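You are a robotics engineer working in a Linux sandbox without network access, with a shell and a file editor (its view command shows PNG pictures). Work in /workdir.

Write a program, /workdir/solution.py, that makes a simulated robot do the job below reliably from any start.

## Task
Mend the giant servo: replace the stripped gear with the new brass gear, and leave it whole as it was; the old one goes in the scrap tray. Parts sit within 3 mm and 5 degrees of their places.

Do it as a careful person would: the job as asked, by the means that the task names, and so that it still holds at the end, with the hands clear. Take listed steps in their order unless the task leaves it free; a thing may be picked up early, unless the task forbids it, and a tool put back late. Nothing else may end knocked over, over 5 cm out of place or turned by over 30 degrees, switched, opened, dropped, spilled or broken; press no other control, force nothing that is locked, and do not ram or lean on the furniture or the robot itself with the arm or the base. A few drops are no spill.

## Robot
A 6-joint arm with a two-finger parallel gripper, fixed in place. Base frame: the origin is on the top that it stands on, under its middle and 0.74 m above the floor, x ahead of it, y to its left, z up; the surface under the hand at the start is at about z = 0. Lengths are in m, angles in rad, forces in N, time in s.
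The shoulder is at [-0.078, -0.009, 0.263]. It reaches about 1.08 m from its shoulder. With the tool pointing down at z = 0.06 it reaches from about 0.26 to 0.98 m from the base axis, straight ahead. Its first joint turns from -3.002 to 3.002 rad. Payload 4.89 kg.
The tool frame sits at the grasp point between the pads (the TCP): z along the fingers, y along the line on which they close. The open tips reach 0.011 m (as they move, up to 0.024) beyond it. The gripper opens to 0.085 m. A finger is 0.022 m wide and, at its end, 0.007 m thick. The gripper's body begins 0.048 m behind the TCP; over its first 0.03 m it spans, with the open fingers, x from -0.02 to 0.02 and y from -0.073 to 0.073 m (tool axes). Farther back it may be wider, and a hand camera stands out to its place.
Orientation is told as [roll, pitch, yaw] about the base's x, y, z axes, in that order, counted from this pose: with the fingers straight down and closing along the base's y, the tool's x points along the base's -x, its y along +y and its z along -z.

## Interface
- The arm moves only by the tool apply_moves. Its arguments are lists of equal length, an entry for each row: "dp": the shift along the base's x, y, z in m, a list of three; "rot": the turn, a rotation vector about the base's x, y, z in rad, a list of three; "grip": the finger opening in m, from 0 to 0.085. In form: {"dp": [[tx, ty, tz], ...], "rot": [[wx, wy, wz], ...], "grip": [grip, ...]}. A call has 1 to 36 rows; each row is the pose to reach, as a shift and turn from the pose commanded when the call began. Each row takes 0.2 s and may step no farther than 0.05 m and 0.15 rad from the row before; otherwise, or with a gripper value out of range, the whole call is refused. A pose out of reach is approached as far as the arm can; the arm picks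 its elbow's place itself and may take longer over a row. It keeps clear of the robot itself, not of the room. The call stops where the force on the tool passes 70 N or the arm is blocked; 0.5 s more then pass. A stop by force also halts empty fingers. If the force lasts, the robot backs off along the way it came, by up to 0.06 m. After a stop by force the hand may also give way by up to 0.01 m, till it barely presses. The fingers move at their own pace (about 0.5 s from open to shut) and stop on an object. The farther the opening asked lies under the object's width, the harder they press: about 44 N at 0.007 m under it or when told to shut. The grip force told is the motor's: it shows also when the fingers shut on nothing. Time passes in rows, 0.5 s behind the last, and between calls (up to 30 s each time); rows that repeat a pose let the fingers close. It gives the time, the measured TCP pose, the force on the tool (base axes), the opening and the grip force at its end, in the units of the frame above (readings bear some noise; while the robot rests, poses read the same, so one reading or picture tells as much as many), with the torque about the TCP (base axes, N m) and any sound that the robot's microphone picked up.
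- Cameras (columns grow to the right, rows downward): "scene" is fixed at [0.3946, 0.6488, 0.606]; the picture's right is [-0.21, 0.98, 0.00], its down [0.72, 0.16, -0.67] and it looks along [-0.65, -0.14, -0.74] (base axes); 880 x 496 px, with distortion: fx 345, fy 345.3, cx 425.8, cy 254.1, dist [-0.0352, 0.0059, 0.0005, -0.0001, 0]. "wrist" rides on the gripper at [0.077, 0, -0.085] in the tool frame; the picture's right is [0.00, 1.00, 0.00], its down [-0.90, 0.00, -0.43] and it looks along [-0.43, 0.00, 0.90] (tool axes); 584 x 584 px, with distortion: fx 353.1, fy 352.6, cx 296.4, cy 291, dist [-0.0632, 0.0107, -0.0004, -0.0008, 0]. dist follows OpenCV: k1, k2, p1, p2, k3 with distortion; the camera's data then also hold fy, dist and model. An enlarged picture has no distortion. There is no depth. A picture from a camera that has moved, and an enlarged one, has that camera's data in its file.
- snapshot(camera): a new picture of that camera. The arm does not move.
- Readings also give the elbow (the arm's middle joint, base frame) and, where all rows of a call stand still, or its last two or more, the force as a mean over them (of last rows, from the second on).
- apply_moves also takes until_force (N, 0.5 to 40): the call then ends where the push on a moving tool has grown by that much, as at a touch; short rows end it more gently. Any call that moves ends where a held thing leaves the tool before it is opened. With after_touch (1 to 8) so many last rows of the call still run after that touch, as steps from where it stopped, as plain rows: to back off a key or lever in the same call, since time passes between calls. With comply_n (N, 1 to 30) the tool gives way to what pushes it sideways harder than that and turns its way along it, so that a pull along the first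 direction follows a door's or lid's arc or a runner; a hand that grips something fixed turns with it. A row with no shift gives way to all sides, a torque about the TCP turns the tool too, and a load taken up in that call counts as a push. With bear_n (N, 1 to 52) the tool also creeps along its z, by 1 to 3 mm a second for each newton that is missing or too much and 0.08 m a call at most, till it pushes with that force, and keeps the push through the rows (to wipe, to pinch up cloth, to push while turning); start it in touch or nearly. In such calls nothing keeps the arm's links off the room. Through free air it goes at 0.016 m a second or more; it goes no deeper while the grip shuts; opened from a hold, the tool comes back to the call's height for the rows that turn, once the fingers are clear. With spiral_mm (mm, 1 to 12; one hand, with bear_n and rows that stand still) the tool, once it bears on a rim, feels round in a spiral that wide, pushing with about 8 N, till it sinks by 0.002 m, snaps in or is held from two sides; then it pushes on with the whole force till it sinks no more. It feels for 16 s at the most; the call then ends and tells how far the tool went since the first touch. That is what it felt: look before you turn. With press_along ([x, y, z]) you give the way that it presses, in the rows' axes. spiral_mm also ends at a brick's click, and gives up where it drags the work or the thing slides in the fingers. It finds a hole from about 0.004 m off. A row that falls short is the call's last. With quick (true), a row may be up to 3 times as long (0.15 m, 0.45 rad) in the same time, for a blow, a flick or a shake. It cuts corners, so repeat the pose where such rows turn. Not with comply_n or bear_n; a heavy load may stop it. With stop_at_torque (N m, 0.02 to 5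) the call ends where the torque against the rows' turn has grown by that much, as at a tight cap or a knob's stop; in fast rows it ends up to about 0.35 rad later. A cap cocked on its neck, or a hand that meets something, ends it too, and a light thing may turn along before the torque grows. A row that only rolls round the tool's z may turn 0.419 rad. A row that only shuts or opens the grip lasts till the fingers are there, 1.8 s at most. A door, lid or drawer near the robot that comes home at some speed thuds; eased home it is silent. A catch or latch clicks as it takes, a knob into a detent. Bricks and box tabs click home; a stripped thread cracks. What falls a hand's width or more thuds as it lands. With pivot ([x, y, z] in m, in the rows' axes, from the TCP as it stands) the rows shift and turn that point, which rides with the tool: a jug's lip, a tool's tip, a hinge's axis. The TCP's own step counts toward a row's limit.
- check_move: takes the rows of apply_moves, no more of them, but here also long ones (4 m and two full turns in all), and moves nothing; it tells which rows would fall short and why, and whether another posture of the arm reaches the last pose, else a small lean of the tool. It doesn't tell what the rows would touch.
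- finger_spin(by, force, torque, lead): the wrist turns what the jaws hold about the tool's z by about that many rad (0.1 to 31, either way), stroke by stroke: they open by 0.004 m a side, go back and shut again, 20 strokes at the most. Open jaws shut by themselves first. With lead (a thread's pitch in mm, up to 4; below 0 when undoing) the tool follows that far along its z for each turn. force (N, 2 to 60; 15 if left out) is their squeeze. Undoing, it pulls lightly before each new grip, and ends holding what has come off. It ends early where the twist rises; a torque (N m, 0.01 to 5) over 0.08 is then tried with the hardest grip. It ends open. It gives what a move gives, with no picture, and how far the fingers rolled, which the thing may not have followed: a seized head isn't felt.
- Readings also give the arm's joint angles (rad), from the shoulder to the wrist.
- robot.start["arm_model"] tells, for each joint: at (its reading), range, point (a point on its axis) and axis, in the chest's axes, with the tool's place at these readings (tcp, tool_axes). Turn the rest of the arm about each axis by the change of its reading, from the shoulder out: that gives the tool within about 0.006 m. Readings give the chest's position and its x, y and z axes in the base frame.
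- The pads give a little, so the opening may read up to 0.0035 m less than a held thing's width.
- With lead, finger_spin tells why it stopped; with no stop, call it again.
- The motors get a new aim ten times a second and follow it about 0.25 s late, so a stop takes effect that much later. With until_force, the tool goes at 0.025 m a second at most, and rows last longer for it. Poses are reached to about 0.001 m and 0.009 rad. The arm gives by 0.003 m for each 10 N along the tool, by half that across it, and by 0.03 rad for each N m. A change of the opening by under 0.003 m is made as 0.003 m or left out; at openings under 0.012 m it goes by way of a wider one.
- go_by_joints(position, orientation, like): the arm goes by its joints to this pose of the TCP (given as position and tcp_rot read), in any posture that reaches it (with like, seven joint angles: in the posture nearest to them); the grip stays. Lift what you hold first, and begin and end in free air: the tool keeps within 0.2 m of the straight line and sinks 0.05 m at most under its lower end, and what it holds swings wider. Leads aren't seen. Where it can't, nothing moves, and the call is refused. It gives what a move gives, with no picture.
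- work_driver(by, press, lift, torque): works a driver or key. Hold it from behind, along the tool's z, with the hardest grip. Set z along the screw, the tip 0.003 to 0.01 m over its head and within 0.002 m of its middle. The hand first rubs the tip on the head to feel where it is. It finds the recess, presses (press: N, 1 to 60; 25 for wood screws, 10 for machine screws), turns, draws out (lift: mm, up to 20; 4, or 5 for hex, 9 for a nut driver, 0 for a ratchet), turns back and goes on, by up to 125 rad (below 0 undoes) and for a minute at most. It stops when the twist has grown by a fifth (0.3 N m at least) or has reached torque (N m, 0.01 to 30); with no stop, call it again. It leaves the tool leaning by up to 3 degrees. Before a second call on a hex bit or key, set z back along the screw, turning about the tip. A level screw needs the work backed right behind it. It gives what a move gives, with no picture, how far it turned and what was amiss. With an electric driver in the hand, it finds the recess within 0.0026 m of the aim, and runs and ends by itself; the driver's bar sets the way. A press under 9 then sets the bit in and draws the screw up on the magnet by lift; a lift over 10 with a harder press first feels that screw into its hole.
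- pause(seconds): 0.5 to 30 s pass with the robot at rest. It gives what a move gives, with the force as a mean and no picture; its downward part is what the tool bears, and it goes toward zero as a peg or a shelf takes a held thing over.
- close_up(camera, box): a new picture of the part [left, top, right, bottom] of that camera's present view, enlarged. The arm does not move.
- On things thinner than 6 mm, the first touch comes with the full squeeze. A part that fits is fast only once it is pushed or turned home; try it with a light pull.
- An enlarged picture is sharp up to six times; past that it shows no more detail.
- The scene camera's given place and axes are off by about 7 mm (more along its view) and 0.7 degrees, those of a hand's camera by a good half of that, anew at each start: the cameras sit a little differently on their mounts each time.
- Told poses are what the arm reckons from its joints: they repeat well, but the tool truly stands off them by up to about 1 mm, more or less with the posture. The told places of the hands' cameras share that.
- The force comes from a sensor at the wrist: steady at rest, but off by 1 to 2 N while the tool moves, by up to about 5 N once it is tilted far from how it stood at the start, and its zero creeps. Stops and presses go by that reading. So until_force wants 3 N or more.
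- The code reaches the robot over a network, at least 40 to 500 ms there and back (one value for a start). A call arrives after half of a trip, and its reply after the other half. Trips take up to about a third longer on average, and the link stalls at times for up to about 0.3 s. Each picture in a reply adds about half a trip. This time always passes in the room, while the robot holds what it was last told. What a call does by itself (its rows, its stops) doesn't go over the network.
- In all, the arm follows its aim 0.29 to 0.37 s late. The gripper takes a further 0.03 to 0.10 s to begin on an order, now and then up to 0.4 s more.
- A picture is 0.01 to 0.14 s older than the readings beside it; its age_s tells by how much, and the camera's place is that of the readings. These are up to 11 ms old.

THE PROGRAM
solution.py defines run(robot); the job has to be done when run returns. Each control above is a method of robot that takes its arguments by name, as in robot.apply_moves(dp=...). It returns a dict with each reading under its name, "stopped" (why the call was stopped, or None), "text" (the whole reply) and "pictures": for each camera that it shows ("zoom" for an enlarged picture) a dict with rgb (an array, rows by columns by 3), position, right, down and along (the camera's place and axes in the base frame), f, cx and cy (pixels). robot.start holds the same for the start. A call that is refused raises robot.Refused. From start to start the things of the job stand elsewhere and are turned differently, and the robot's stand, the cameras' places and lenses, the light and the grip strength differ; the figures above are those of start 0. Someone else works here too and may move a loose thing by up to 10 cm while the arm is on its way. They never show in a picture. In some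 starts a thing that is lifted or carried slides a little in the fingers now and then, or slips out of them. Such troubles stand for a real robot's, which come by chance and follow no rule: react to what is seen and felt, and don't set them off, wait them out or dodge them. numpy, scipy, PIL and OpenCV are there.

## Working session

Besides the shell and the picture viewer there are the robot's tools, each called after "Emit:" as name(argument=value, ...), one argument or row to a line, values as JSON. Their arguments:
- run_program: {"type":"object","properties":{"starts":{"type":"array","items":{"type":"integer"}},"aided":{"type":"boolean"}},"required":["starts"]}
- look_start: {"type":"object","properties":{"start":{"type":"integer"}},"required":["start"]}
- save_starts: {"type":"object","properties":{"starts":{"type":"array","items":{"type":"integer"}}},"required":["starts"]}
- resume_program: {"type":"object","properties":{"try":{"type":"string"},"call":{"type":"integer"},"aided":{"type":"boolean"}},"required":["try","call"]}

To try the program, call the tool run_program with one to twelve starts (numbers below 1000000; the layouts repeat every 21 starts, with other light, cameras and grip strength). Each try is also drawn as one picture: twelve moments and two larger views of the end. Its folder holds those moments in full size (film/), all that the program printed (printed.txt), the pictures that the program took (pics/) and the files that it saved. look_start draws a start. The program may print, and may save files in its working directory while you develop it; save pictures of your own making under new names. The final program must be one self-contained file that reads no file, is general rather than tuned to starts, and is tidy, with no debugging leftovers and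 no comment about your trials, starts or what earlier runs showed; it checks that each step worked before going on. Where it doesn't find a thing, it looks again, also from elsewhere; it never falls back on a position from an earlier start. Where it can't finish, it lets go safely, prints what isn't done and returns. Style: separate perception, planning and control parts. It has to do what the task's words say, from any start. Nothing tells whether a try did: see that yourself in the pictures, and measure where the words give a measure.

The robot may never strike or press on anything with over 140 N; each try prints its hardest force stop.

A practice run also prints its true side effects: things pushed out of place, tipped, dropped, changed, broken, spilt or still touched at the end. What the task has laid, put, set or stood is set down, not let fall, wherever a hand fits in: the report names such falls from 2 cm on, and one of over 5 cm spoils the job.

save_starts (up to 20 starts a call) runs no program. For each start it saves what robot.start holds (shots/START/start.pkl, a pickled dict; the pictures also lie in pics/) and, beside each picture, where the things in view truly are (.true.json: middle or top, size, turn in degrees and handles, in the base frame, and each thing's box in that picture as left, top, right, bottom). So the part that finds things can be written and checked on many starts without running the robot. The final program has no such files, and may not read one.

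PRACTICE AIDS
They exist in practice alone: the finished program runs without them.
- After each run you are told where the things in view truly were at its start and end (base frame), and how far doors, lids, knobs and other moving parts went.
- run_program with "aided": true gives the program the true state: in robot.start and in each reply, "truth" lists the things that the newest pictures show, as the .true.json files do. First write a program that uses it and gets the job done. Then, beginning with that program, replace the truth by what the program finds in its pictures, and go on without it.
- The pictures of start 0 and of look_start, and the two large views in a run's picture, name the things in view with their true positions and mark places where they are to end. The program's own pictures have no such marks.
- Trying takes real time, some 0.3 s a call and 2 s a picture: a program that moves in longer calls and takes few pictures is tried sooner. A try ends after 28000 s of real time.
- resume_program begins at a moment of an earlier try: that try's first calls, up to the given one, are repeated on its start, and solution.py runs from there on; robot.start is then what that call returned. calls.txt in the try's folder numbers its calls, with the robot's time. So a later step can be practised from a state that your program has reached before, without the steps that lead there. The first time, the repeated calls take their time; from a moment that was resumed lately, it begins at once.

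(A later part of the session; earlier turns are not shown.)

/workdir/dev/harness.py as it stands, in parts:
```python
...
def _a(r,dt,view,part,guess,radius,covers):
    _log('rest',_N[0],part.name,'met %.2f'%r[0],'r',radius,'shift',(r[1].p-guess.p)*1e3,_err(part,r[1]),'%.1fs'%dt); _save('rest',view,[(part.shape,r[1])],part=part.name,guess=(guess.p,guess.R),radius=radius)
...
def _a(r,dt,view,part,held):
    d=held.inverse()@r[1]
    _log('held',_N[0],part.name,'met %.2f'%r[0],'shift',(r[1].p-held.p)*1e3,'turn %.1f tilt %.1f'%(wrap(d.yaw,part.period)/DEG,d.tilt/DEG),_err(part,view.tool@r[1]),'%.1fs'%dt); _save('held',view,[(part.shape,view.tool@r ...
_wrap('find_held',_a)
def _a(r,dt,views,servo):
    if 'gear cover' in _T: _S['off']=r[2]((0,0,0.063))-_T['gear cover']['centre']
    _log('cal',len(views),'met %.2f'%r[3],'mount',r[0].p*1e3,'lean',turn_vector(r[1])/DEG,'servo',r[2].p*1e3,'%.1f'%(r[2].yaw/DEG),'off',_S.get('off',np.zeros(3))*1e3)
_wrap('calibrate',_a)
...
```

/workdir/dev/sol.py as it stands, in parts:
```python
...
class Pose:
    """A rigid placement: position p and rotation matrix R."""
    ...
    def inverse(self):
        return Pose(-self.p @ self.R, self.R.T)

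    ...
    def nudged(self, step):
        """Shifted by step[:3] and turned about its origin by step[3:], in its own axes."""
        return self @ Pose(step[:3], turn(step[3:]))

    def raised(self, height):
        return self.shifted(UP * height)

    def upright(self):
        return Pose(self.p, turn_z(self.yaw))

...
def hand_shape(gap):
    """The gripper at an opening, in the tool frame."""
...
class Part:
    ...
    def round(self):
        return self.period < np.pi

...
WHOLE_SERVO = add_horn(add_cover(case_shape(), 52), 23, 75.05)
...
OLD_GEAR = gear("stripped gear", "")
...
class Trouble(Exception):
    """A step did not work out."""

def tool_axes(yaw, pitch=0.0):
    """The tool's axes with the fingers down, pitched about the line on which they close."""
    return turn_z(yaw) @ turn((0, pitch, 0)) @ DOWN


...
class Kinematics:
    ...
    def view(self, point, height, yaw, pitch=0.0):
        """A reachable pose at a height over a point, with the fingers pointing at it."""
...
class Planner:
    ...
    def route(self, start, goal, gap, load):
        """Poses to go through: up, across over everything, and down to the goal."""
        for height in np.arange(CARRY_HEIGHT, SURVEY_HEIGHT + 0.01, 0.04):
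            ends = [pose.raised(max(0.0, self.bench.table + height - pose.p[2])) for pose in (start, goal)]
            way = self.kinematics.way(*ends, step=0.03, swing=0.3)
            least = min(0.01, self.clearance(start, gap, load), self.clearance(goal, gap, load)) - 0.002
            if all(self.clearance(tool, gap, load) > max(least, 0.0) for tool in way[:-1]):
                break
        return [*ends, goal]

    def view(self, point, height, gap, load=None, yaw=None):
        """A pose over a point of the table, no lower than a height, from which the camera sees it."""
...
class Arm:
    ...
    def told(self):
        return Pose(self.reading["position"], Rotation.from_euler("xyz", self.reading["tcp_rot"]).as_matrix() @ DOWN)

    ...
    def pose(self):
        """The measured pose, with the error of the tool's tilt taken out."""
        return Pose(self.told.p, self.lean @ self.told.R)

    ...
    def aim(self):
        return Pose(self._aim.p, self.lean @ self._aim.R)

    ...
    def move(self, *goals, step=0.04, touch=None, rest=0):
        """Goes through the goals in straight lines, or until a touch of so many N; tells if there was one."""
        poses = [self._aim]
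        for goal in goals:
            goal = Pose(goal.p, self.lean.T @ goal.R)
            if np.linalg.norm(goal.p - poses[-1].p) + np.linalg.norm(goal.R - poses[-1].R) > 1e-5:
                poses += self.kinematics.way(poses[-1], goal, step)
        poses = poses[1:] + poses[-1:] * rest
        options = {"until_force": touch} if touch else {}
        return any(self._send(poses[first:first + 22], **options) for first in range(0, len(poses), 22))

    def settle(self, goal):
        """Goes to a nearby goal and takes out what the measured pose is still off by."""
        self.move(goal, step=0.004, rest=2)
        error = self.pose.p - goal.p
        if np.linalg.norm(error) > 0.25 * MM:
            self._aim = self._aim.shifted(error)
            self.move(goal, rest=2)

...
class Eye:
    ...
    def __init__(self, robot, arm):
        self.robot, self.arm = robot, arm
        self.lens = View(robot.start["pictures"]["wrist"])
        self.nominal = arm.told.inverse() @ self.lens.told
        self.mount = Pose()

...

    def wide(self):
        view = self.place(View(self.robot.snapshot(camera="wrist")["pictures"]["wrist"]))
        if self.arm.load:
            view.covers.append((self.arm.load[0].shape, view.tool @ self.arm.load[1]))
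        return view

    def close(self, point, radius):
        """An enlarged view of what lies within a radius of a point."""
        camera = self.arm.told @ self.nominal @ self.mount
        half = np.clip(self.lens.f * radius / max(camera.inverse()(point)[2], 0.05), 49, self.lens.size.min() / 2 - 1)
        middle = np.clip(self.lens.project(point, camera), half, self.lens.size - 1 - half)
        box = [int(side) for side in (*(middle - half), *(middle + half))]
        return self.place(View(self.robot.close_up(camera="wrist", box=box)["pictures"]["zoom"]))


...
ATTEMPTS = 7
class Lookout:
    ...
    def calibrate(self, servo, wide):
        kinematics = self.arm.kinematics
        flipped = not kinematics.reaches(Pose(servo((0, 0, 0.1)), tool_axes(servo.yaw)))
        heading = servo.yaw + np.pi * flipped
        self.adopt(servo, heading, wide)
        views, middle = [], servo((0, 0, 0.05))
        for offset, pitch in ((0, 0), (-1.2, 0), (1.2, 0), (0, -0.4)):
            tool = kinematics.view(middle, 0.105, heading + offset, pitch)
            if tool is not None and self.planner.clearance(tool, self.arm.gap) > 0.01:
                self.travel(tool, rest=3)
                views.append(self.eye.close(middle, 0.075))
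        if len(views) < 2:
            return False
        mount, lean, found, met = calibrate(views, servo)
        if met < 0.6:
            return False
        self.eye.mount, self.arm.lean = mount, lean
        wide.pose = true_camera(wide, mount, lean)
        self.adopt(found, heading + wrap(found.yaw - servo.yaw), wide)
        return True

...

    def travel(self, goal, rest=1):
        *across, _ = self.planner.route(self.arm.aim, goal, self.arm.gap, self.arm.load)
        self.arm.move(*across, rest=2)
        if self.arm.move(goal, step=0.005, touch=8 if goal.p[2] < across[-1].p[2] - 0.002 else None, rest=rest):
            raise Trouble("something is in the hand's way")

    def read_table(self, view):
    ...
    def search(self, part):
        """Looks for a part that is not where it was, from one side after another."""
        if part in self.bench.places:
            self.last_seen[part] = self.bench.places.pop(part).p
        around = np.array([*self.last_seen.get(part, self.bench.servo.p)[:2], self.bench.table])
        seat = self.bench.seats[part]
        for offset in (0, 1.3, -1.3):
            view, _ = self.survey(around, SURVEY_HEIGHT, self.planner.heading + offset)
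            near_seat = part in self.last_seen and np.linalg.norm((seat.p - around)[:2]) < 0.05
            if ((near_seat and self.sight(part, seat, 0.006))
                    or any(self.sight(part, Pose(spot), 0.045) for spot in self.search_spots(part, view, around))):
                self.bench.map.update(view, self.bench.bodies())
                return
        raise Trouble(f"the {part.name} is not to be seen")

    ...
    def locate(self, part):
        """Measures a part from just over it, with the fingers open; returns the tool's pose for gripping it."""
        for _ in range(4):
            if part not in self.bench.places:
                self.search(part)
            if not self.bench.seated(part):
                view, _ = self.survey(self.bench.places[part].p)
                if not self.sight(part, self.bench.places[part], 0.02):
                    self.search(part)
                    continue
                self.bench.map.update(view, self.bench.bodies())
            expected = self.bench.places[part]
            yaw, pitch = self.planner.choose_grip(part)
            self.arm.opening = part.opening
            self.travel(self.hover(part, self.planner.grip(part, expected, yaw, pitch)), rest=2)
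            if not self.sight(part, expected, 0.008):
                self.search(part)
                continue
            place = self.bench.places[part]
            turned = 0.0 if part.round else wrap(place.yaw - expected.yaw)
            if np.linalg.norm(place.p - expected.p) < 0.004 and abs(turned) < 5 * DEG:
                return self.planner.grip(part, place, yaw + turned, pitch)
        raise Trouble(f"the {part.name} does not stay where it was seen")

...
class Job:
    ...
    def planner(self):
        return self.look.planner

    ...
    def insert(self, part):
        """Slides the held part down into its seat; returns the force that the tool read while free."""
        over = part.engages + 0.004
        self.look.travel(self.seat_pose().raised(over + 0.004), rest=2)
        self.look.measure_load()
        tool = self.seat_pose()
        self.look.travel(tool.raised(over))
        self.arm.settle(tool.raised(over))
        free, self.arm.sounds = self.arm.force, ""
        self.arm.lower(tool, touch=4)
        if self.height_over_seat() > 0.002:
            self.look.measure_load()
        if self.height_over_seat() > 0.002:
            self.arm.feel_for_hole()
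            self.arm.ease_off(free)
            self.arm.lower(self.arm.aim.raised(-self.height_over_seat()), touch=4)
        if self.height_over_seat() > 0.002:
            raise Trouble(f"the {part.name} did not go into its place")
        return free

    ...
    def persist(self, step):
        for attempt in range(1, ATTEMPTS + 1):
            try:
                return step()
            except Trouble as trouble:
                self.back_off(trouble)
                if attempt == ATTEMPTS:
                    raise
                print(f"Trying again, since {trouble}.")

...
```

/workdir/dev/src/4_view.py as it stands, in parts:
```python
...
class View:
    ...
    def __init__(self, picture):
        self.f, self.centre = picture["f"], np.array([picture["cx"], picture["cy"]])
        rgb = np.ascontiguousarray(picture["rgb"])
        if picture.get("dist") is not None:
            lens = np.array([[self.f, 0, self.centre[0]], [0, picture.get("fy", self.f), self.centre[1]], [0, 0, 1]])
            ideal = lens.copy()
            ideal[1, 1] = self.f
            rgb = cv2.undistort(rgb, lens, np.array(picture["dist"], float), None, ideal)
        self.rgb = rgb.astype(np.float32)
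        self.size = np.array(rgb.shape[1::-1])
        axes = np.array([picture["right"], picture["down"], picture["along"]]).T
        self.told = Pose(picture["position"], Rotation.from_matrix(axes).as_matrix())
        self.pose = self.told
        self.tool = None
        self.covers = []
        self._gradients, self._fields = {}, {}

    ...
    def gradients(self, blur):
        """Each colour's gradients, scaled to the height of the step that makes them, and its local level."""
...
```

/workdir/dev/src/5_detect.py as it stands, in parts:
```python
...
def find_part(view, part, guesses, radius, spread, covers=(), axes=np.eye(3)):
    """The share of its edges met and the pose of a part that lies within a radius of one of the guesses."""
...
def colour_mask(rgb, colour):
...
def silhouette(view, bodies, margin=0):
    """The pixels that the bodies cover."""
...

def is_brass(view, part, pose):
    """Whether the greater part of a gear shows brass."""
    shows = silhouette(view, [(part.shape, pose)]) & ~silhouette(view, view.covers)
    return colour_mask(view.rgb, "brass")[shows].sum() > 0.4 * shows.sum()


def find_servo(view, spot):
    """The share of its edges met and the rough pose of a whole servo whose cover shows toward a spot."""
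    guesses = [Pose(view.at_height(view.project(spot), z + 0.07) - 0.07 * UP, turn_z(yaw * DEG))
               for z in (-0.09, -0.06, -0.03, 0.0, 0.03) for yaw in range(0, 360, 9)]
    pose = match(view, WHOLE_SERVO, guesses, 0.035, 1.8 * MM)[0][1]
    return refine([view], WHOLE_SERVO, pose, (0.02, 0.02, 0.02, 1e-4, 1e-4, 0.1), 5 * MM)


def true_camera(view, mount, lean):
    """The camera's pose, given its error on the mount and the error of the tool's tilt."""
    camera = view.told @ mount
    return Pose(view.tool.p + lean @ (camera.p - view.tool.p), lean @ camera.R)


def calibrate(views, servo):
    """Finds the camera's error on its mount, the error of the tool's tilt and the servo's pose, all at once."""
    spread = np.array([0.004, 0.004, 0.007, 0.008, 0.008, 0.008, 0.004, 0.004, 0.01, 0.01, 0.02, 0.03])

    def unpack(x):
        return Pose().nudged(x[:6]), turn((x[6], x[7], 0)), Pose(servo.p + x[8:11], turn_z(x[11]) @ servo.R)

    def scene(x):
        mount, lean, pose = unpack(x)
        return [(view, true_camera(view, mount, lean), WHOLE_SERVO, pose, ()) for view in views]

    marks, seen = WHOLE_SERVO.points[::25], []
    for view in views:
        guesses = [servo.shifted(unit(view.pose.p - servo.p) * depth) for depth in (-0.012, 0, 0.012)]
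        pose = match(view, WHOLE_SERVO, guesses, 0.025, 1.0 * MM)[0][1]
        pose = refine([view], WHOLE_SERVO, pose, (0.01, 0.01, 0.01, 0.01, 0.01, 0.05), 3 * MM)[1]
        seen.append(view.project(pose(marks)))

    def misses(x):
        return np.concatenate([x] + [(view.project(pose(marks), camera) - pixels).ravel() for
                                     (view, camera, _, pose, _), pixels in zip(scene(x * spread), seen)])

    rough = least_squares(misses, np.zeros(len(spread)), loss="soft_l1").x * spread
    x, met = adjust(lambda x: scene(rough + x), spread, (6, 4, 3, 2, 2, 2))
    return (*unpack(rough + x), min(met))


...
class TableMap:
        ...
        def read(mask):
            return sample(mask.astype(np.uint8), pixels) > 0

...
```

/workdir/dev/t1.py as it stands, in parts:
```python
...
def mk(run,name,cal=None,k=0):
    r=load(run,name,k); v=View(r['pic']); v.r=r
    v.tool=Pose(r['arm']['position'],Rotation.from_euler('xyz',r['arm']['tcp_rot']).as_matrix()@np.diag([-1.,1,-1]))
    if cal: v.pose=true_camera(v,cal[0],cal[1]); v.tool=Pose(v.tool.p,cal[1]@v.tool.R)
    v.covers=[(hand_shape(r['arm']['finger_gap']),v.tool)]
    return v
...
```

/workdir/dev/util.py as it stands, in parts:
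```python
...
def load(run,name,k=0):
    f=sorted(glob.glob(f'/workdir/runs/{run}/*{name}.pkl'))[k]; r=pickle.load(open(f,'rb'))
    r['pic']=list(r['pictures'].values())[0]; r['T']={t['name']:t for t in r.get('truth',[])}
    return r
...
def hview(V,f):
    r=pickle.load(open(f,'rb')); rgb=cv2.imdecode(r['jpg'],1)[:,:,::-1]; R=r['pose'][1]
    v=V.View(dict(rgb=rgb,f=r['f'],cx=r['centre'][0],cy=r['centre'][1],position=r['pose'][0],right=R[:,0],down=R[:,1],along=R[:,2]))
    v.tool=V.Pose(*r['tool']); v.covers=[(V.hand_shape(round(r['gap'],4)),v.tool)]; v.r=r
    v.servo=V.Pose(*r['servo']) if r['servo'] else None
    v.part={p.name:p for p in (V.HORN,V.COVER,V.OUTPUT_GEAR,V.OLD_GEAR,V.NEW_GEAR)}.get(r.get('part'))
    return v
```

```bash
cd /workdir/dev; cat > t7.py <<'E'
from t1 import *
CAL=pickle.load(open('cal2.pkl','rb'))
def stat(v,p):
    m=silhouette(v,[(OLD_GEAR.shape,p)])&~silhouette(v,v.covers); r,g,b=(cv2.GaussianBlur(v.rgb,(0,0),0.8)+8)[m].T
    q=b/np.minimum(r,g); return np.percentile(q,[2,5,10,25,50]),round(float(colour_mask(v.rgb,'brass')[m].mean()),2)
for run in runs:
    cal=CAL[run]; S=cal[2]; t0=load(run,'overz')['T']['gear cover']; off=S.p-t0['centre']+[0,0,0.063]
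    for n,tn in [('pre_stripped_gear','stripped gear'),('held_stripped_gear','stripped gear'),('overz','new brass gear'),('pre_new_brass_gear','new brass gear'),('done_new_brass_gear','new brass gear')]:
        try: v=mk(run,n,cal); t=v.r['T'][tn]
        except (IndexError,KeyError): continue
        print(run,n,*stat(v,Pose(np.array([*t['centre'][:2],t['foot_top_z'][0]])+off)))
for f in ['019_rest','023_rest','026_rest']:
    v=hview(V,f'../runs/009_start0/{f}.pkl'); m,p=find_part(v,v.part,[Pose(*v.r['guess'])],v.r['radius'],(0.003,0.003,0.002,0.005,0.005,0.1)); print(f,round(m,2),*stat(v,p))
E
python3 t7.py | sort -k2,2 | sed 's/  */ /g'
```

```text
008_start1 done_new_brass_gear [0.202 0.228 0.255 0.497 0.581] 0.92
008_start5 done_new_brass_gear [0.197 0.219 0.256 0.487 0.551] 0.92
008_start6 done_new_brass_gear [0.176 0.21 0.247 0.473 0.504] 0.93
008_start1 held_stripped_gear [0.775 0.788 0.799 0.816 0.833] 0.0
008_start2 held_stripped_gear [0.8 0.809 0.817 0.829 0.841] 0.0
008_start5 held_stripped_gear [0.812 0.825 0.835 0.849 0.865] 0.0
008_start6 held_stripped_gear [0.815 0.826 0.834 0.846 0.859] 0.0
008_start9 held_stripped_gear [0.839 0.846 0.852 0.864 0.878] 0.0
008_start1 overz [0.501 0.545 0.565 0.594 0.633] 0.97
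008_start2 overz [0.328 0.394 0.454 0.483 0.508] 0.96
008_start5 overz [0.322 0.384 0.441 0.479 0.505] 0.91
008_start6 overz [0.416 0.44 0.451 0.464 0.481] 0.94
008_start9 overz [0.314 0.369 0.444 0.49 0.515] 0.89
008_start1 pre_new_brass_gear [0.158 0.178 0.216 0.387 0.449] 0.93
008_start2 pre_new_brass_gear [0.173 0.204 0.259 0.41 0.45 ] 0.92
008_start5 pre_new_brass_gear [0.189 0.208 0.233 0.381 0.471] 0.95
008_start6 pre_new_brass_gear [0.164 0.188 0.218 0.447 0.491] 0.94
008_start1 pre_stripped_gear [0.809 0.818 0.83 0.864 0.882] 0.0
008_start2 pre_stripped_gear [0.809 0.817 0.828 0.854 0.865] 0.0
008_start5 pre_stripped_gear [0.833 0.844 0.856 0.882 0.901] 0.0
008_start6 pre_stripped_gear [0.823 0.832 0.842 0.861 0.874] 0.0
008_start9 pre_stripped_gear [0.842 0.848 0.858 0.887 0.902] 0.0Traceback (most recent call last):
  File "/workdir/dev/t7.py", line 11, in <module>
    print(run,n,*stat(v,Pose(np.array([*t['centre'][:2],t['foot_top_z'][0]])+off)))
                 ~~~~^^^^^^^^^^^^^^^^^^^^^^^^^^^^^^^^^^^^^^^^^^^^^^^^^^^^^^^^^^^^^
  File "/workdir/dev/t7.py", line 5, in stat
    q=b/np.minimum(r,g); return np.percentile(q,[2,5,10,25,50]),round(float(colour_mask(v.rgb,'brass')[m].mean()),2)
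                                ~~~~~~~~~~~~~^^^^^^^^^^^^^^^^^^
    return _quantile_unchecked(
        a, q, axis, out, overwrite_input, method, keepdims, weights)
    return _ureduce(a,
                    func=_quantile_ureduce_func,
    ...<5 lines>...
                    overwrite_input=overwrite_input,
                    method=method)
    r = func(a, **kwargs)
    result = _quantile(arr,
                       quantiles=q,
    ...<2 lines>...
                       out=out,
                       weights=wgt)
    slices_having_nans = np.isnan(arr[-1, ...])
                                  ~~~^^^^^^^^^
IndexError: index -1 is out of bounds for axis 0 with size 0
```

```bash
cd /workdir/dev; python3 - <<'E'
def sub(f,*pairs):
    s=open(f).read()
    for a,b in pairs:
        assert a in s,(f,a)
        s=s.replace(a,b)
    open(f,'w').write(s)
sub('src/4_view.py',('''        self.told = Pose(picture["position"], Rotation.from_matrix(axes).as_matrix())
        self.pose = self.told
''','''        self.pose = Pose(picture["position"], Rotation.from_matrix(axes).as_matrix())
'''))
s=open('src/5_detect.py').read()
sub('src/5_detect.py',(s[s.index('def true_camera'):s.index('def calibrate')],''),
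('''def calibrate(views, servo):
    """Finds the camera's error on its mount, the error of the tool's tilt and the servo's pose, all at once."""''',
'''def calibrate(views, servo, mount):
    """Finds the camera's true pose on the tool, the error of the tool's tilt and the servo's pose, all at once."""'''),
('return Pose().nudged(x[:6]), turn','return mount.nudged(x[:6]), turn'),
('''        mount, lean, pose = unpack(x)
        return [(view, true_camera(view, mount, lean), WHOLE_SERVO, pose, ()) for view in views]''',
'''        camera, lean, pose = unpack(x)
        return [(view, view.tool.leaned(lean) @ camera, WHOLE_SERVO, pose, ()) for view in views]'''),
('0.008, 0.008, 0.008, 0.004, 0.004, 0.01,','0.008, 0.008, 0.008, 0.002, 0.002, 0.01,'),
(s[s.index('def is_brass'):s.index('def find_servo')],'''def is_brass(view, part, pose):
    """Whether a gear is deep yellow somewhere; glare may wash out most of it."""
    r, g, b = (view.gradients(1)[2] - 32)[silhouette(view, [(part.shape, pose)])].T
    return (b < 0.68 * np.minimum(r, g)).sum() > 0.05 * len(b)


'''))
sub('src/1_geo.py',('''    def upright(self):''','''    def leaned(self, R):
        """Turned about its origin by a rotation given in the outer axes."""
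        return Pose(self.p, R @ self.R)

    def upright(self):'''))
s=open('src/7_control.py').read()
sub('src/7_control.py',('return Pose(self.told.p, self.lean @ self.told.R)','return self.told.leaned(self.lean)'),
('return Pose(self._aim.p, self.lean @ self._aim.R)','return self._aim.leaned(self.lean)'),
('goal = Pose(goal.p, self.lean.T @ goal.R)','goal = goal.leaned(self.lean.T)'),
(s[s.index('        self.nominal = '):s.index('    def wide(')],'''        self.mount = arm.told.inverse() @ self.lens.pose

    def place(self, view):
        """Gives a view its pose from the tool's, and the hand as what covers it."""
        view.tool = self.arm.pose
        view.pose = view.tool @ self.mount
        view.covers = [(hand_shape(round(self.arm.gap, 4)), view.tool)]
        return view

'''),
('camera = self.arm.told @ self.nominal @ self.mount','camera = self.arm.pose @ self.mount'))
sub('src/6_plan.py',('''def tool_axes(''','''class Stuck(Trouble):
    """A step did not work out, and trying it again would not help."""


def tool_axes('''))
sub('src/8_job.py',('((0, 0), (-1.2, 0), (1.2, 0), (0, -0.4))','((-1.2, 0), (1.2, 0), (0, -0.35), (0, 0.35), (0, 0))'),
('calibrate(views, servo)','calibrate(views, servo, self.eye.mount)'),
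('wide.pose = true_camera(wide, mount, lean)','wide.pose = wide.tool.leaned(lean) @ mount'),
('raise Trouble(f"the {part.name} is not to be seen")','raise Stuck(f"the {part.name} is not to be seen")'),
('if attempt == ATTEMPTS:','if attempt == ATTEMPTS or isinstance(trouble, Stuck):'),
('''        *across, _ = self.planner.route(self.arm.aim, goal, self.arm.gap, self.arm.load)
        self.arm.move(*across, rest=2)
        if self.arm.move(goal, step=0.005, touch=8 if goal.p[2] < across[-1].p[2] - 0.002 else None, rest=rest):
            raise Trouble("something is in the hand's way")
''','''        """Goes up, across and, watching the force, down to a goal."""
        up, over = self.planner.route(self.arm.aim, goal, self.arm.gap, self.arm.load)
        self.arm.move(up, over, rest=2)
        if over.p[2] > goal.p[2] and self.arm.move(goal, step=0.005, touch=8, rest=1):
            raise Trouble("something is in the hand's way")
'''),('def travel(self, goal, rest=1):','def travel(self, goal):'),('self.travel(tool, rest=3)','self.travel(tool)'),
('yaw, pitch)), rest=2)','yaw, pitch)))'),('raised(over + 0.004), rest=2)','raised(over + 0.002))'),
('''        self.look.travel(tool.raised(over))
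        self.arm.settle(tool.raised(over))
''','''        self.arm.settle(tool.raised(over))
'''))
sub('src/6_plan.py',('"""Poses to go through: up, across over everything, and down to the goal."""','"""The poses over a start and over a goal between which the hand passes clear of everything."""'),('return [*ends, goal]','return ends'))
sub('harness.py',('def _a(r,dt,views,servo):','def _a(r,dt,views,servo,mount):'),("'mount',r[0].p*1e3","'mount',(mount.inverse()@r[0]).p*1e3"))
E
./build.sh harness.py; python3 - <<'E'
import sys; sys.path.insert(0,'/workdir/dev')
from util import *
import sol as V
from sol import *
for f in ['019_rest','023_rest','026_rest']:
    v=hview(V,f'/workdir/runs/009_start0/{f}.pkl'); m,p=find_part(v,v.part,[Pose(*v.r['guess'])],v.r['radius'],(0.003,0.003,0.002,0.005,0.005,0.1))
    r, g, b = (v.gradients(1)[2] - 32)[silhouette(v, [(v.part.shape, p)])].T; print(f,round(m,2),(b<0.68*np.minimum(r,g)).mean())
E
```

```text
019_rest 0.69 0.0
023_rest 0.77 0.0
026_rest 0.8 0.1518506801645049
```

Emit:
run_program(
  starts=[0,2],
  aided=true,
)

```text
start 0: the program ran to its end; ended at 312 s after 188 calls; force stops 0; side effects: none; picture: runs/010_start0/film.png
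truly, at the start (base frame, m): new brass gear middle [0.311, 0.573, 0.006], turned -136.0 degrees; gear cover middle [0.257, 0.52, 0.063], turned 90.0 degrees; horn disc middle [0.257, 0.543, 0.081], turned 90.0 degrees; scrap tray top [0.269, 0.705, 0.004], turned 106.0 degrees; servo leaflet middle [-0.062, 0.534, 0.133], turned 102.0 degrees
truly, at the end (base frame, m): gear cover middle [0.257, 0.52, 0.063], turned 90.0 degrees; horn disc middle [0.257, 0.543, 0.081], turned 90.0 degrees; stripped gear middle [0.269, 0.703, 0.01], turned 90.0 degrees; scrap tray top [0.269, 0.705, 0.004], turned 106.0 degrees; scrap tray middle [0.269, 0.705, 0.011], turned 106.0 degrees; servo leaflet middle [-0.062, 0.534, 0.133], turned 102.0 degrees; rover aerial middle [0.205, 0.827, 0.044], turned 90.0 degrees; aerial block middle [0.205, 0.827, 0.007], turned 90.0 degrees; rover receiver middle [0.277, 0.833, 0.008], turned 80.0 degrees; rover wheel middle [0.26, 0.905, 0.032], turned -67.0 degrees
The servo is mended and the stripped gear is in the scrap tray.
t 312.2 pics 49 cpu 27

start 2: the program ran to its end; ended at 393 s after 226 calls; force stops 0; side effects: none; picture: runs/010_start2/film.png
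truly, at the start (base frame, m): new brass gear middle [0.777, -0.653, -0.054], turned 177.0 degrees; gear cover middle [0.693, -0.57, 0.003], turned -90.0 degrees; horn disc middle [0.693, -0.593, 0.021], turned -90.0 degrees; scrap tray top [0.595, -0.714, -0.056], turned -127.0 degrees
truly, at the end (base frame, m): gear cover middle [0.693, -0.57, 0.003], turned -90.0 degrees; horn disc middle [0.693, -0.593, 0.021], turned -90.0 degrees; stripped gear middle [0.595, -0.713, -0.05], turned -90.0 degrees; scrap tray top [0.595, -0.714, -0.056], turned -127.0 degrees; scrap tray middle [0.595, -0.714, -0.049], turned -127.0 degrees; servo leaflet middle [0.969, -0.61, 0.073], turned -103.0 degrees; rover aerial middle [0.745, -0.877, -0.016], turned -90.0 degrees; aerial block middle [0.745, -0.877, -0.053], turned -90.0 degrees; rover receiver middle [0.673, -0.883, -0.052], turned -100.0 degrees; rover wheel middle [0.69, -0.955, -0.028], turned 113.0 degrees
Trying again, since the brass gear needs a squarer grip.
The servo is mended and the stripped gear is in the scrap tray.
t 392.9 pics 62 cpu 34
```

```bash
cd /workdir/runs; cat > /workdir/dev/lg.sh <<'E'
#!/bin/bash
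grep -v -e '   mv' -e route -e 'servo met' -e 'tray fit' -e '> ' "$1/log.txt" | sed 's/  */ /g' | cut -c1-170
E
chmod +x /workdir/dev/lg.sh; ../dev/lg.sh 010_start2; grep -A12 '> insert' 010_start0/log.txt | grep -v -e route | sed 's/  */ /g' | cut -c1-180
```

```text
 31.3 cal 5 met 0.80 mount [-0.64 -1.55 -3.04] lean [ 0.04 -0.04 0. ] servo [ 693.29 -570.19 -60.04] -89.6 off [ 0.29 -0.19 -0.04]
 31.3 = choose_grip (0, 0) 0.0s
 36.0 rest 8 horn disc met 0.79 r 0.008 shift [ 0.01 -0.3 -0. ] err [ 0.29 0.16 -0.4 ] yaw -0.2 tilt 0.0/0 0.2s
 45.6 = choose_spot (array([ -20.75, -109.86, 0. ]), 0) 0.0s
 54.2 held 10 horn disc met 0.67 shift [-0.03 0.05 -0.02] turn 0.1 tilt 0.4 err [-0.05 -0.08 0.12] yaw -0.1 tilt 0.4/0 0.1s
 63.6 rest 11 horn disc met 0.81 r 0.008 shift [-0.02 -0.21 -0.11] err [ 0.44 0.04 -0.79] yaw 1.0 tilt 0.1/0 0.2s
 63.6 = choose_grip (0, 0) 0.0s
 68.7 rest 12 gear cover met 0.84 r 0.008 shift [ 0.02 -0.23 0.03] err [0.22 0.02 0.33] yaw 0.5 tilt 0.0/0 0.5s
 79.9 = choose_spot (array([-120.75, -109.18, 0. ]), 0) 0.0s
 89.0 held 14 gear cover met 0.87 shift [-0.04 0.01 -0.03] turn 0.0 tilt 0.1 err [-0.06 0.31 0.15] yaw 0.5 tilt 0.1/0 0.4s
 98.7 rest 15 gear cover met 0.90 r 0.008 shift [ 0.2 -0.14 0.08] err [0.29 0.41 0.43] yaw 0.5 tilt 0.1/0 0.6s
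 98.7 = choose_grip (0, 0) 0.0s
 104.2 rest 16 output gear met 0.75 r 0.008 shift [ 0.24 -0.45 -0.22] err [ 0.45 0.38 -0.47] yaw 0.4 tilt 0.0/0 0.6s
 114.9 = choose_spot (array([-120.2 , -29.18, 0. ]), 0) 0.0s
 123.1 held 18 output gear met 0.61 shift [-0.11 0.42 -0.08] turn 0.0 tilt 1.7 err [ 0.85 0.5 -0.09] yaw 0.5 tilt 1.8/2 0.4s
 133.1 rest 19 output gear met 0.75 r 0.008 shift [ 0.17 -0.1 0.27] err [ 1. 0.46 -0.32] yaw 0.4 tilt 0.1/0 0.5s
 133.1 = choose_grip (0, 0) 0.0s
 138.9 rest 20 stripped gear met 0.69 r 0.008 shift [ 0.02 -0.59 -0.7 ] err [ 0.58 0.05 -1.05] yaw 0.4 tilt 0.1/0 0.5s
 154.1 held 23 stripped gear met 0.65 shift [-0.12 -0.06 -0.08] turn 0.3 tilt 0.7 err [ 0.11 -0.2 -0.37] yaw 0.7 tilt 0.8/1 0.3s
 154.1 = into_tray (array([-0.22, 0.21, 33.16]), 0, 1) 0.0s
 169.8 rest 25 stripped gear met 0.77 r 0.045 shift [-0.62 -0.02 -0. ] err [0.08 0.09 0.26] yaw 0.3 tilt 0.0/0 0.4s
 174.3 rest 27 brass gear met 0.00 r 0.045 shift [ 0.51 -18.2 0. ] err [-83.78 -82.61 0.25] yaw 3.0 tilt 0.0/0 0.3s
 174.3 rest 28 brass gear met 0.00 r 0.045 shift [31.55 34.22 -0.25] err [ -32.82 -114.19 -0. ] yaw -4.0 tilt 0.0/0 0.4s
 174.3 rest 29 brass gear met 0.80 r 0.045 shift [ 1.59 -2.35 -0.51] err [ 0.04 1.95 -0.26] yaw 0.0 tilt 0.1/0 0.4s
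 180.1 rest 31 brass gear met 0.87 r 0.02 shift [-1.59 -0.17 0.27] err [0.19 0.35 0.01] yaw 0.0 tilt 0.1/0 0.6s
 180.1 = choose_grip (20, -14) 0.6s
 188.9 rest 32 brass gear met 0.00 r 0.008 shift [-6.21 -4.4 0.24] err [ 91.44 -21.48 0.25] yaw -0.5 tilt 0.1/0 0.5s
 192.8 rest 34 brass gear met 0.82 r 0.045 shift [-0.88 -0.19 -0.73] err [ 0.28 -0.24 -0.48] yaw 0.4 tilt 0.0/0 0.5s
 197.0 rest 36 brass gear met 0.89 r 0.02 shift [0.2 0.23 0.42] err [ 0.05 -0.05 -0.06] yaw 0.4 tilt 0.1/0 0.6s
 197.0 = choose_grip (0, -7) 0.2s
 204.8 rest 37 brass gear met 0.88 r 0.008 shift [-0.09 -0.16 0.02] err [ 0.21 -0.14 -0.05] yaw 0.4 tilt 0.1/0 0.5s
 213.7 = choose_spot (array([-119.72, 40.82, 0. ]), 0) 0.0s
 222.1 held 39 brass gear met 0.91 shift [-0.02 0.15 -0.01] turn 2.0 tilt 0.6 err [ 0.87 -0.2 -0.14] yaw 1.4 tilt 0.7/1 0.3s
 231.7 rest 40 brass gear met 0.89 r 0.008 shift [-0.14 0.17 0.06] err [0.92 0.53 0.14] yaw 0.3 tilt 0.0/0 0.5s
 231.7 TROUBLE the brass gear needs a squarer grip [([0.732, -0.449, -0.054], 0)] [ 733. -447. 1.1]
 238.3 rest 42 brass gear met 0.89 r 0.02 shift [ 0.21 -0.13 -0.09] err [1.06 0.73 0.06] yaw 0.4 tilt 0.0/0 0.6s
 238.3 = choose_grip (0, 0) 0.0s
 245.5 rest 43 brass gear met 0.88 r 0.008 shift [-0.27 0.16 -0.24] err [ 0.89 0.47 -0.19] yaw 0.4 tilt 0.1/0 0.5s
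 259.7 held 44 brass gear met 0.78 shift [-0.11 0.02 -0.07] turn 1.2 tilt 0.1 err [-0.03 -0.18 -0.21] yaw 0.7 tilt 0.3/0 0.3s
 265.6 = height_over_seat -0.3 lat [ 0.14 -0.08 -0.26] 0.0s
 265.6 = height_over_seat -0.3 lat [ 0.14 -0.08 -0.26] 0.0s
 265.6 = height_over_seat -0.3 lat [ 0.14 -0.08 -0.26] 0.0s
 268.9 rest 45 brass gear met 0.87 r 0.008 shift [-0.09 -0.2 -0.24] err [ 0.19 -0.06 -0.59] yaw 0.1 tilt 0.1/0 0.5s
 272.1 rest 47 output gear met 0.76 r 0.02 shift [-0.1 0.22 -0.3 ] err [ 0.77 0.34 -0.61] yaw 0.4 tilt 0.1/0 0.6s
 272.1 = choose_grip (-30, 0) 0.0s
 280.4 rest 48 output gear met 0.77 r 0.008 shift [-0.06 -0.12 0.22] err [ 0.9 0.3 -0.4] yaw 0.3 tilt 0.0/0 0.7s
 295.4 held 49 output gear met 0.60 shift [-0.1 -0.28 -0.06] turn 0.0 tilt 1.2 err [ 0.11 -0.1 0.07] yaw 0.1 tilt 1.4/1 0.5s
 302.9 = height_over_seat -0.4 lat [-0.03 0.17 -0.38] 0.0s
 302.9 = height_over_seat -0.4 lat [-0.03 0.17 -0.38] 0.0s
 302.9 = height_over_seat -0.4 lat [-0.03 0.17 -0.38] 0.0s
 306.3 rest 50 output gear met 0.72 r 0.008 shift [-0.25 -0.04 -0.02] err [ 0.04 -0.1 -0.26] yaw 0.4 tilt 0.0/0 0.6s
 309.9 rest 52 gear cover met 0.87 r 0.02 shift [ 0.22 0.21 -0.01] err [0.09 0.63 0.43] yaw 0.5 tilt 0.1/0 0.4s
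 309.9 = choose_grip (0, 0) 0.0s
 317.1 rest 53 gear cover met 0.89 r 0.008 shift [-0.03 -0.36 -0.03] err [0.44 0.59 0.4 ] yaw 0.5 tilt 0.1/0 0.6s
 331.2 held 54 gear cover met 0.78 shift [ 0.34 -0.18 0.23] turn 0.0 tilt 0.7 err [ 0.57 -0.07 0.06] yaw 0.5 tilt 0.8/1 0.3s
 339.0 = height_over_seat 1.1 lat [-0.02 0.19 1.06] 0.0s
 339.0 = height_over_seat 1.1 lat [-0.02 0.19 1.06] 0.0s
 339.0 = height_over_seat 1.1 lat [-0.02 0.19 1.06] 0.0s
 349.8 rest 55 gear cover met 0.85 r 0.008 shift [-0.02 -0.28 0.22] err [ 0.28 -0.02 0.52] yaw 0.5 tilt 0.0/0 0.6s
 352.9 rest 57 horn disc met 0.90 r 0.02 shift [-0.02 0.01 -0.27] err [ 0.41 0.02 -1.07] yaw 0.8 tilt 0.2/0 0.2s
 352.9 = choose_grip (0, 0) 0.0s
 360.5 rest 58 horn disc met 0.81 r 0.008 shift [0.03 0.09 0.16] err [ 0.33 0.06 -0.9 ] yaw 1.0 tilt 0.2/0 0.2s
 374.1 held 59 horn disc met 0.71 shift [-0.13 -0.06 -0.09] turn -1.2 tilt 0.7 err [ 0.74 0.31 -0.41] yaw -0.3 tilt 0.8/1 0.1s
 380.1 = height_over_seat 0.7 lat [ 0.68 -0.49 0.69] 0.0s
 380.1 = height_over_seat 0.7 lat [ 0.68 -0.49 0.69] 0.0s
 380.1 = height_over_seat 0.7 lat [ 0.68 -0.49 0.69] 0.0s
 386.0 rest 60 horn disc met 0.78 r 0.008 shift [-0.26 -0.06 0. ] err [ 0.06 -0.1 -0.4 ] yaw -0.7 tilt 0.1/0 0.2s
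 389.1 rest 62 stripped gear met 0.78 r 0.045 shift [-0.67 -0.17 -0.38] err [-0.09 -0.43 -0.14] yaw 0.4 tilt 0.0/0 0.5s
 186.6 > insert brass gear
 190.9 mv 17 [-54.08 -47.62 97.85] {} p [0.2572, 0.5262, 0.136] F [0.5, 0.5, 0.3] gap 0.0094 []
 193.1 mv 7 [ 0. 0. -27.48] {'until_force': 8} p [0.2572, 0.5252, 0.1079] F [0.2, 0.7, 0.6] gap 0.0094 []
 193.1 held 31 brass gear met 0.78 shift [-0.18 0.03 -0.12] turn -5.4 tilt 0.3 err [ 0.87 -0.12 -1.37] yaw 0.0 tilt 0.4/0 0.4s
 195.2 mv 3 [ 0.21 -0.16 -2.12] {} p [0.2572, 0.5252, 0.1061] F [-0.3, 0.0, 0.1] gap 0.0094 []
 196.7 mv 3 [ 0. 0. -12.] {'until_force': 6} p [0.2571, 0.5255, 0.0939] F [0.7, -0.1, 0.9] gap 0.0094 []
 198.6 mv 5 [ 0. 0. -9.] {'until_force': 4} p [0.2575, 0.5258, 0.0872] F [-0.2, -0.2, 1.9] gap 0.0094 ['stopped in row 5: the force on the tool changed by as much as was aske']
 198.6 = height_over_seat -0.7 lat [ 0.42 -0.18 -0.72] 0.0s
 198.6 = height_over_seat -0.7 lat [ 0.42 -0.18 -0.72] 0.0s
 198.6 = height_over_seat -0.7 lat [ 0.42 -0.18 -0.72] 0.0s
 199.9 mv 1 [0. 0. 0.] {} p [0.2575, 0.5258, 0.0871] F [-0.3, -0.4, 1.3] gap 0.0261 []
 199.9 > confirm brass gear
--
 220.6 > insert output gear
 223.2 mv 9 [ 89.77 122.95 95.58] {} p [0.2572, 0.5431, 0.1352] F [0.2, 0.1, 0.6] gap 0.0254 []
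 225.9 mv 9 [ 0. 0. -36.7] {'until_force': 8} p [0.2573, 0.5431, 0.0986] F [0.1, 0.3, 0.2] gap 0.0254 []
 225.9 held 36 output gear met 0.60 shift [ 0.15 -0.21 0.1 ] turn -0.0 tilt 1.3 err [-0.16 -0.22 -0.58] yaw -0.3 tilt 1.2/1 0.5s
 228.1 mv 3 [ 0.45 -0.07 -1.9 ] {} p [0.2574, 0.5431, 0.0966] F [0.2, 0.2, 0.9] gap 0.0254 []
 229.6 mv 3 [0.14 0.04 0.33] {} p [0.2574, 0.5431, 0.0966] F [0.2, 0.4, 1.0] gap 0.0254 []
 230.8 mv 2 [ 0. 0. -7.] {'until_force': 6} p [0.2576, 0.5432, 0.0908] F [0.1, 0.5, 1.0] gap 0.0254 []
 232.7 mv 5 [ 0. 0. -9.] {'until_force': 4} p [0.2575, 0.5431, 0.0838] F [0.3, 0.5, 1.2] gap 0.0254 ['stopped in row 5: the force on the tool changed by as much as was aske']
 232.7 = height_over_seat -0.1 lat [-0.08 0.06 -0.13] 0.0s
 232.7 = height_over_seat -0.1 lat [-0.08 0.06 -0.13] 0.0s
 232.7 = height_over_seat -0.1 lat [-0.08 0.06 -0.13] 0.0s
 233.9 mv 1 [0. 0. 0.] {} p [0.2575, 0.5431, 0.0837] F [0.7, 0.4, 0.7] gap 0.0417 []
--
 254.8 > insert gear cover
 257.4 mv 9 [-129.93 89.87 98.26] {} p [0.2571, 0.5198, 0.1351] F [0.9, 0.1, 0.5] gap 0.0378 []
 259.2 mv 5 [ 0. 0. -18.55] {'until_force': 8} p [0.2571, 0.5196, 0.1169] F [0.0, 0.3, 0.8] gap 0.0378 []
 259.2 held 41 gear cover met 0.80 shift [0.09 0.01 0.07] turn -0.0 tilt 0.2 err [-0.37 -0.06 0.16] yaw -0.4 tilt 0.3/0 0.3s
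 261.4 mv 3 [-0.05 0.03 -1.93] {} p [0.2577, 0.5198, 0.115] F [0.1, 0.8, 1.0] gap 0.0378 []
 262.8 mv 3 [-0.72 0.12 0.04] {} p [0.2564, 0.5196, 0.1153] F [0.8, 0.5, 0.7] gap 0.0378 []
 264.8 mv 6 [ 0. 0. -28.] {'until_force': 6} p [0.2565, 0.5196, 0.0874] F [0.5, 0.4, 0.8] gap 0.0378 []
 266.5 mv 5 [ 0. 0. -9.] {'until_force': 4} p [0.2568, 0.5195, 0.0825] F [0.2, 0.8, 1.6] gap 0.0378 ['stopped in row 5: the force on the tool changed by as much as was aske']
 266.5 = height_over_seat 1.5 lat [-0.51 0.28 1.46] 0.0s
 266.5 = height_over_seat 1.5 lat [-0.51 0.28 1.46] 0.0s
 266.5 = height_over_seat 1.5 lat [-0.51 0.28 1.46] 0.0s
 266.5 > press_home gear cover
--
 290.2 > insert horn disc
 292.9 mv 9 [109.9 53.43 101.98] {} p [0.2571, 0.5435, 0.1354] F [0.3, 0.0, 0.4] gap 0.032 []
 294.9 mv 6 [ 0. 0. -21.87] {'until_force': 8} p [0.2568, 0.5432, 0.1132] F [0.0, -0.1, 1.1] gap 0.032 []
 294.9 held 46 horn disc met 0.74 shift [-0.47 0.22 -0.35] turn 0.1 tilt 1.4 err [ 0.17 0.25 -0.51] yaw -0.9 tilt 1.3/1 0.1s
 296.8 mv 3 [-0.39 -0.42 -2.35] {} p [0.2565, 0.5436, 0.1112] F [0.4, 0.0, 1.7] gap 0.032 []
 298.2 mv 3 [ 0.25 -0.51 0.11] {} p [0.2571, 0.5425, 0.1111] F [0.6, -0.3, 1.2] gap 0.032 []
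 300.4 mv 7 [ 0. 0. -14.] {'until_force': 4} p [0.2574, 0.5426, 0.101] F [0.4, -0.2, 2.6] gap 0.032 ['stopped in row 7: the force on the tool changed by as much as was aske']
 300.4 = height_over_seat 0.7 lat [-0.51 -0.54 0.69] 0.0s
 300.4 = height_over_seat 0.7 lat [-0.51 -0.54 0.69] 0.0s
 300.4 = height_over_seat 0.7 lat [-0.51 -0.54 0.69] 0.0s
 300.4 > press_home horn disc
 302.7 mv 8 [ 0. 0. -15.] {'until_force': 22} p [0.2568, 0.5435, 0.0996] F [0.3, 0.6, 2.2] gap 0.032 ['heard: snap', 'stopped in row 8: the force on the tool changed by as much as 
```

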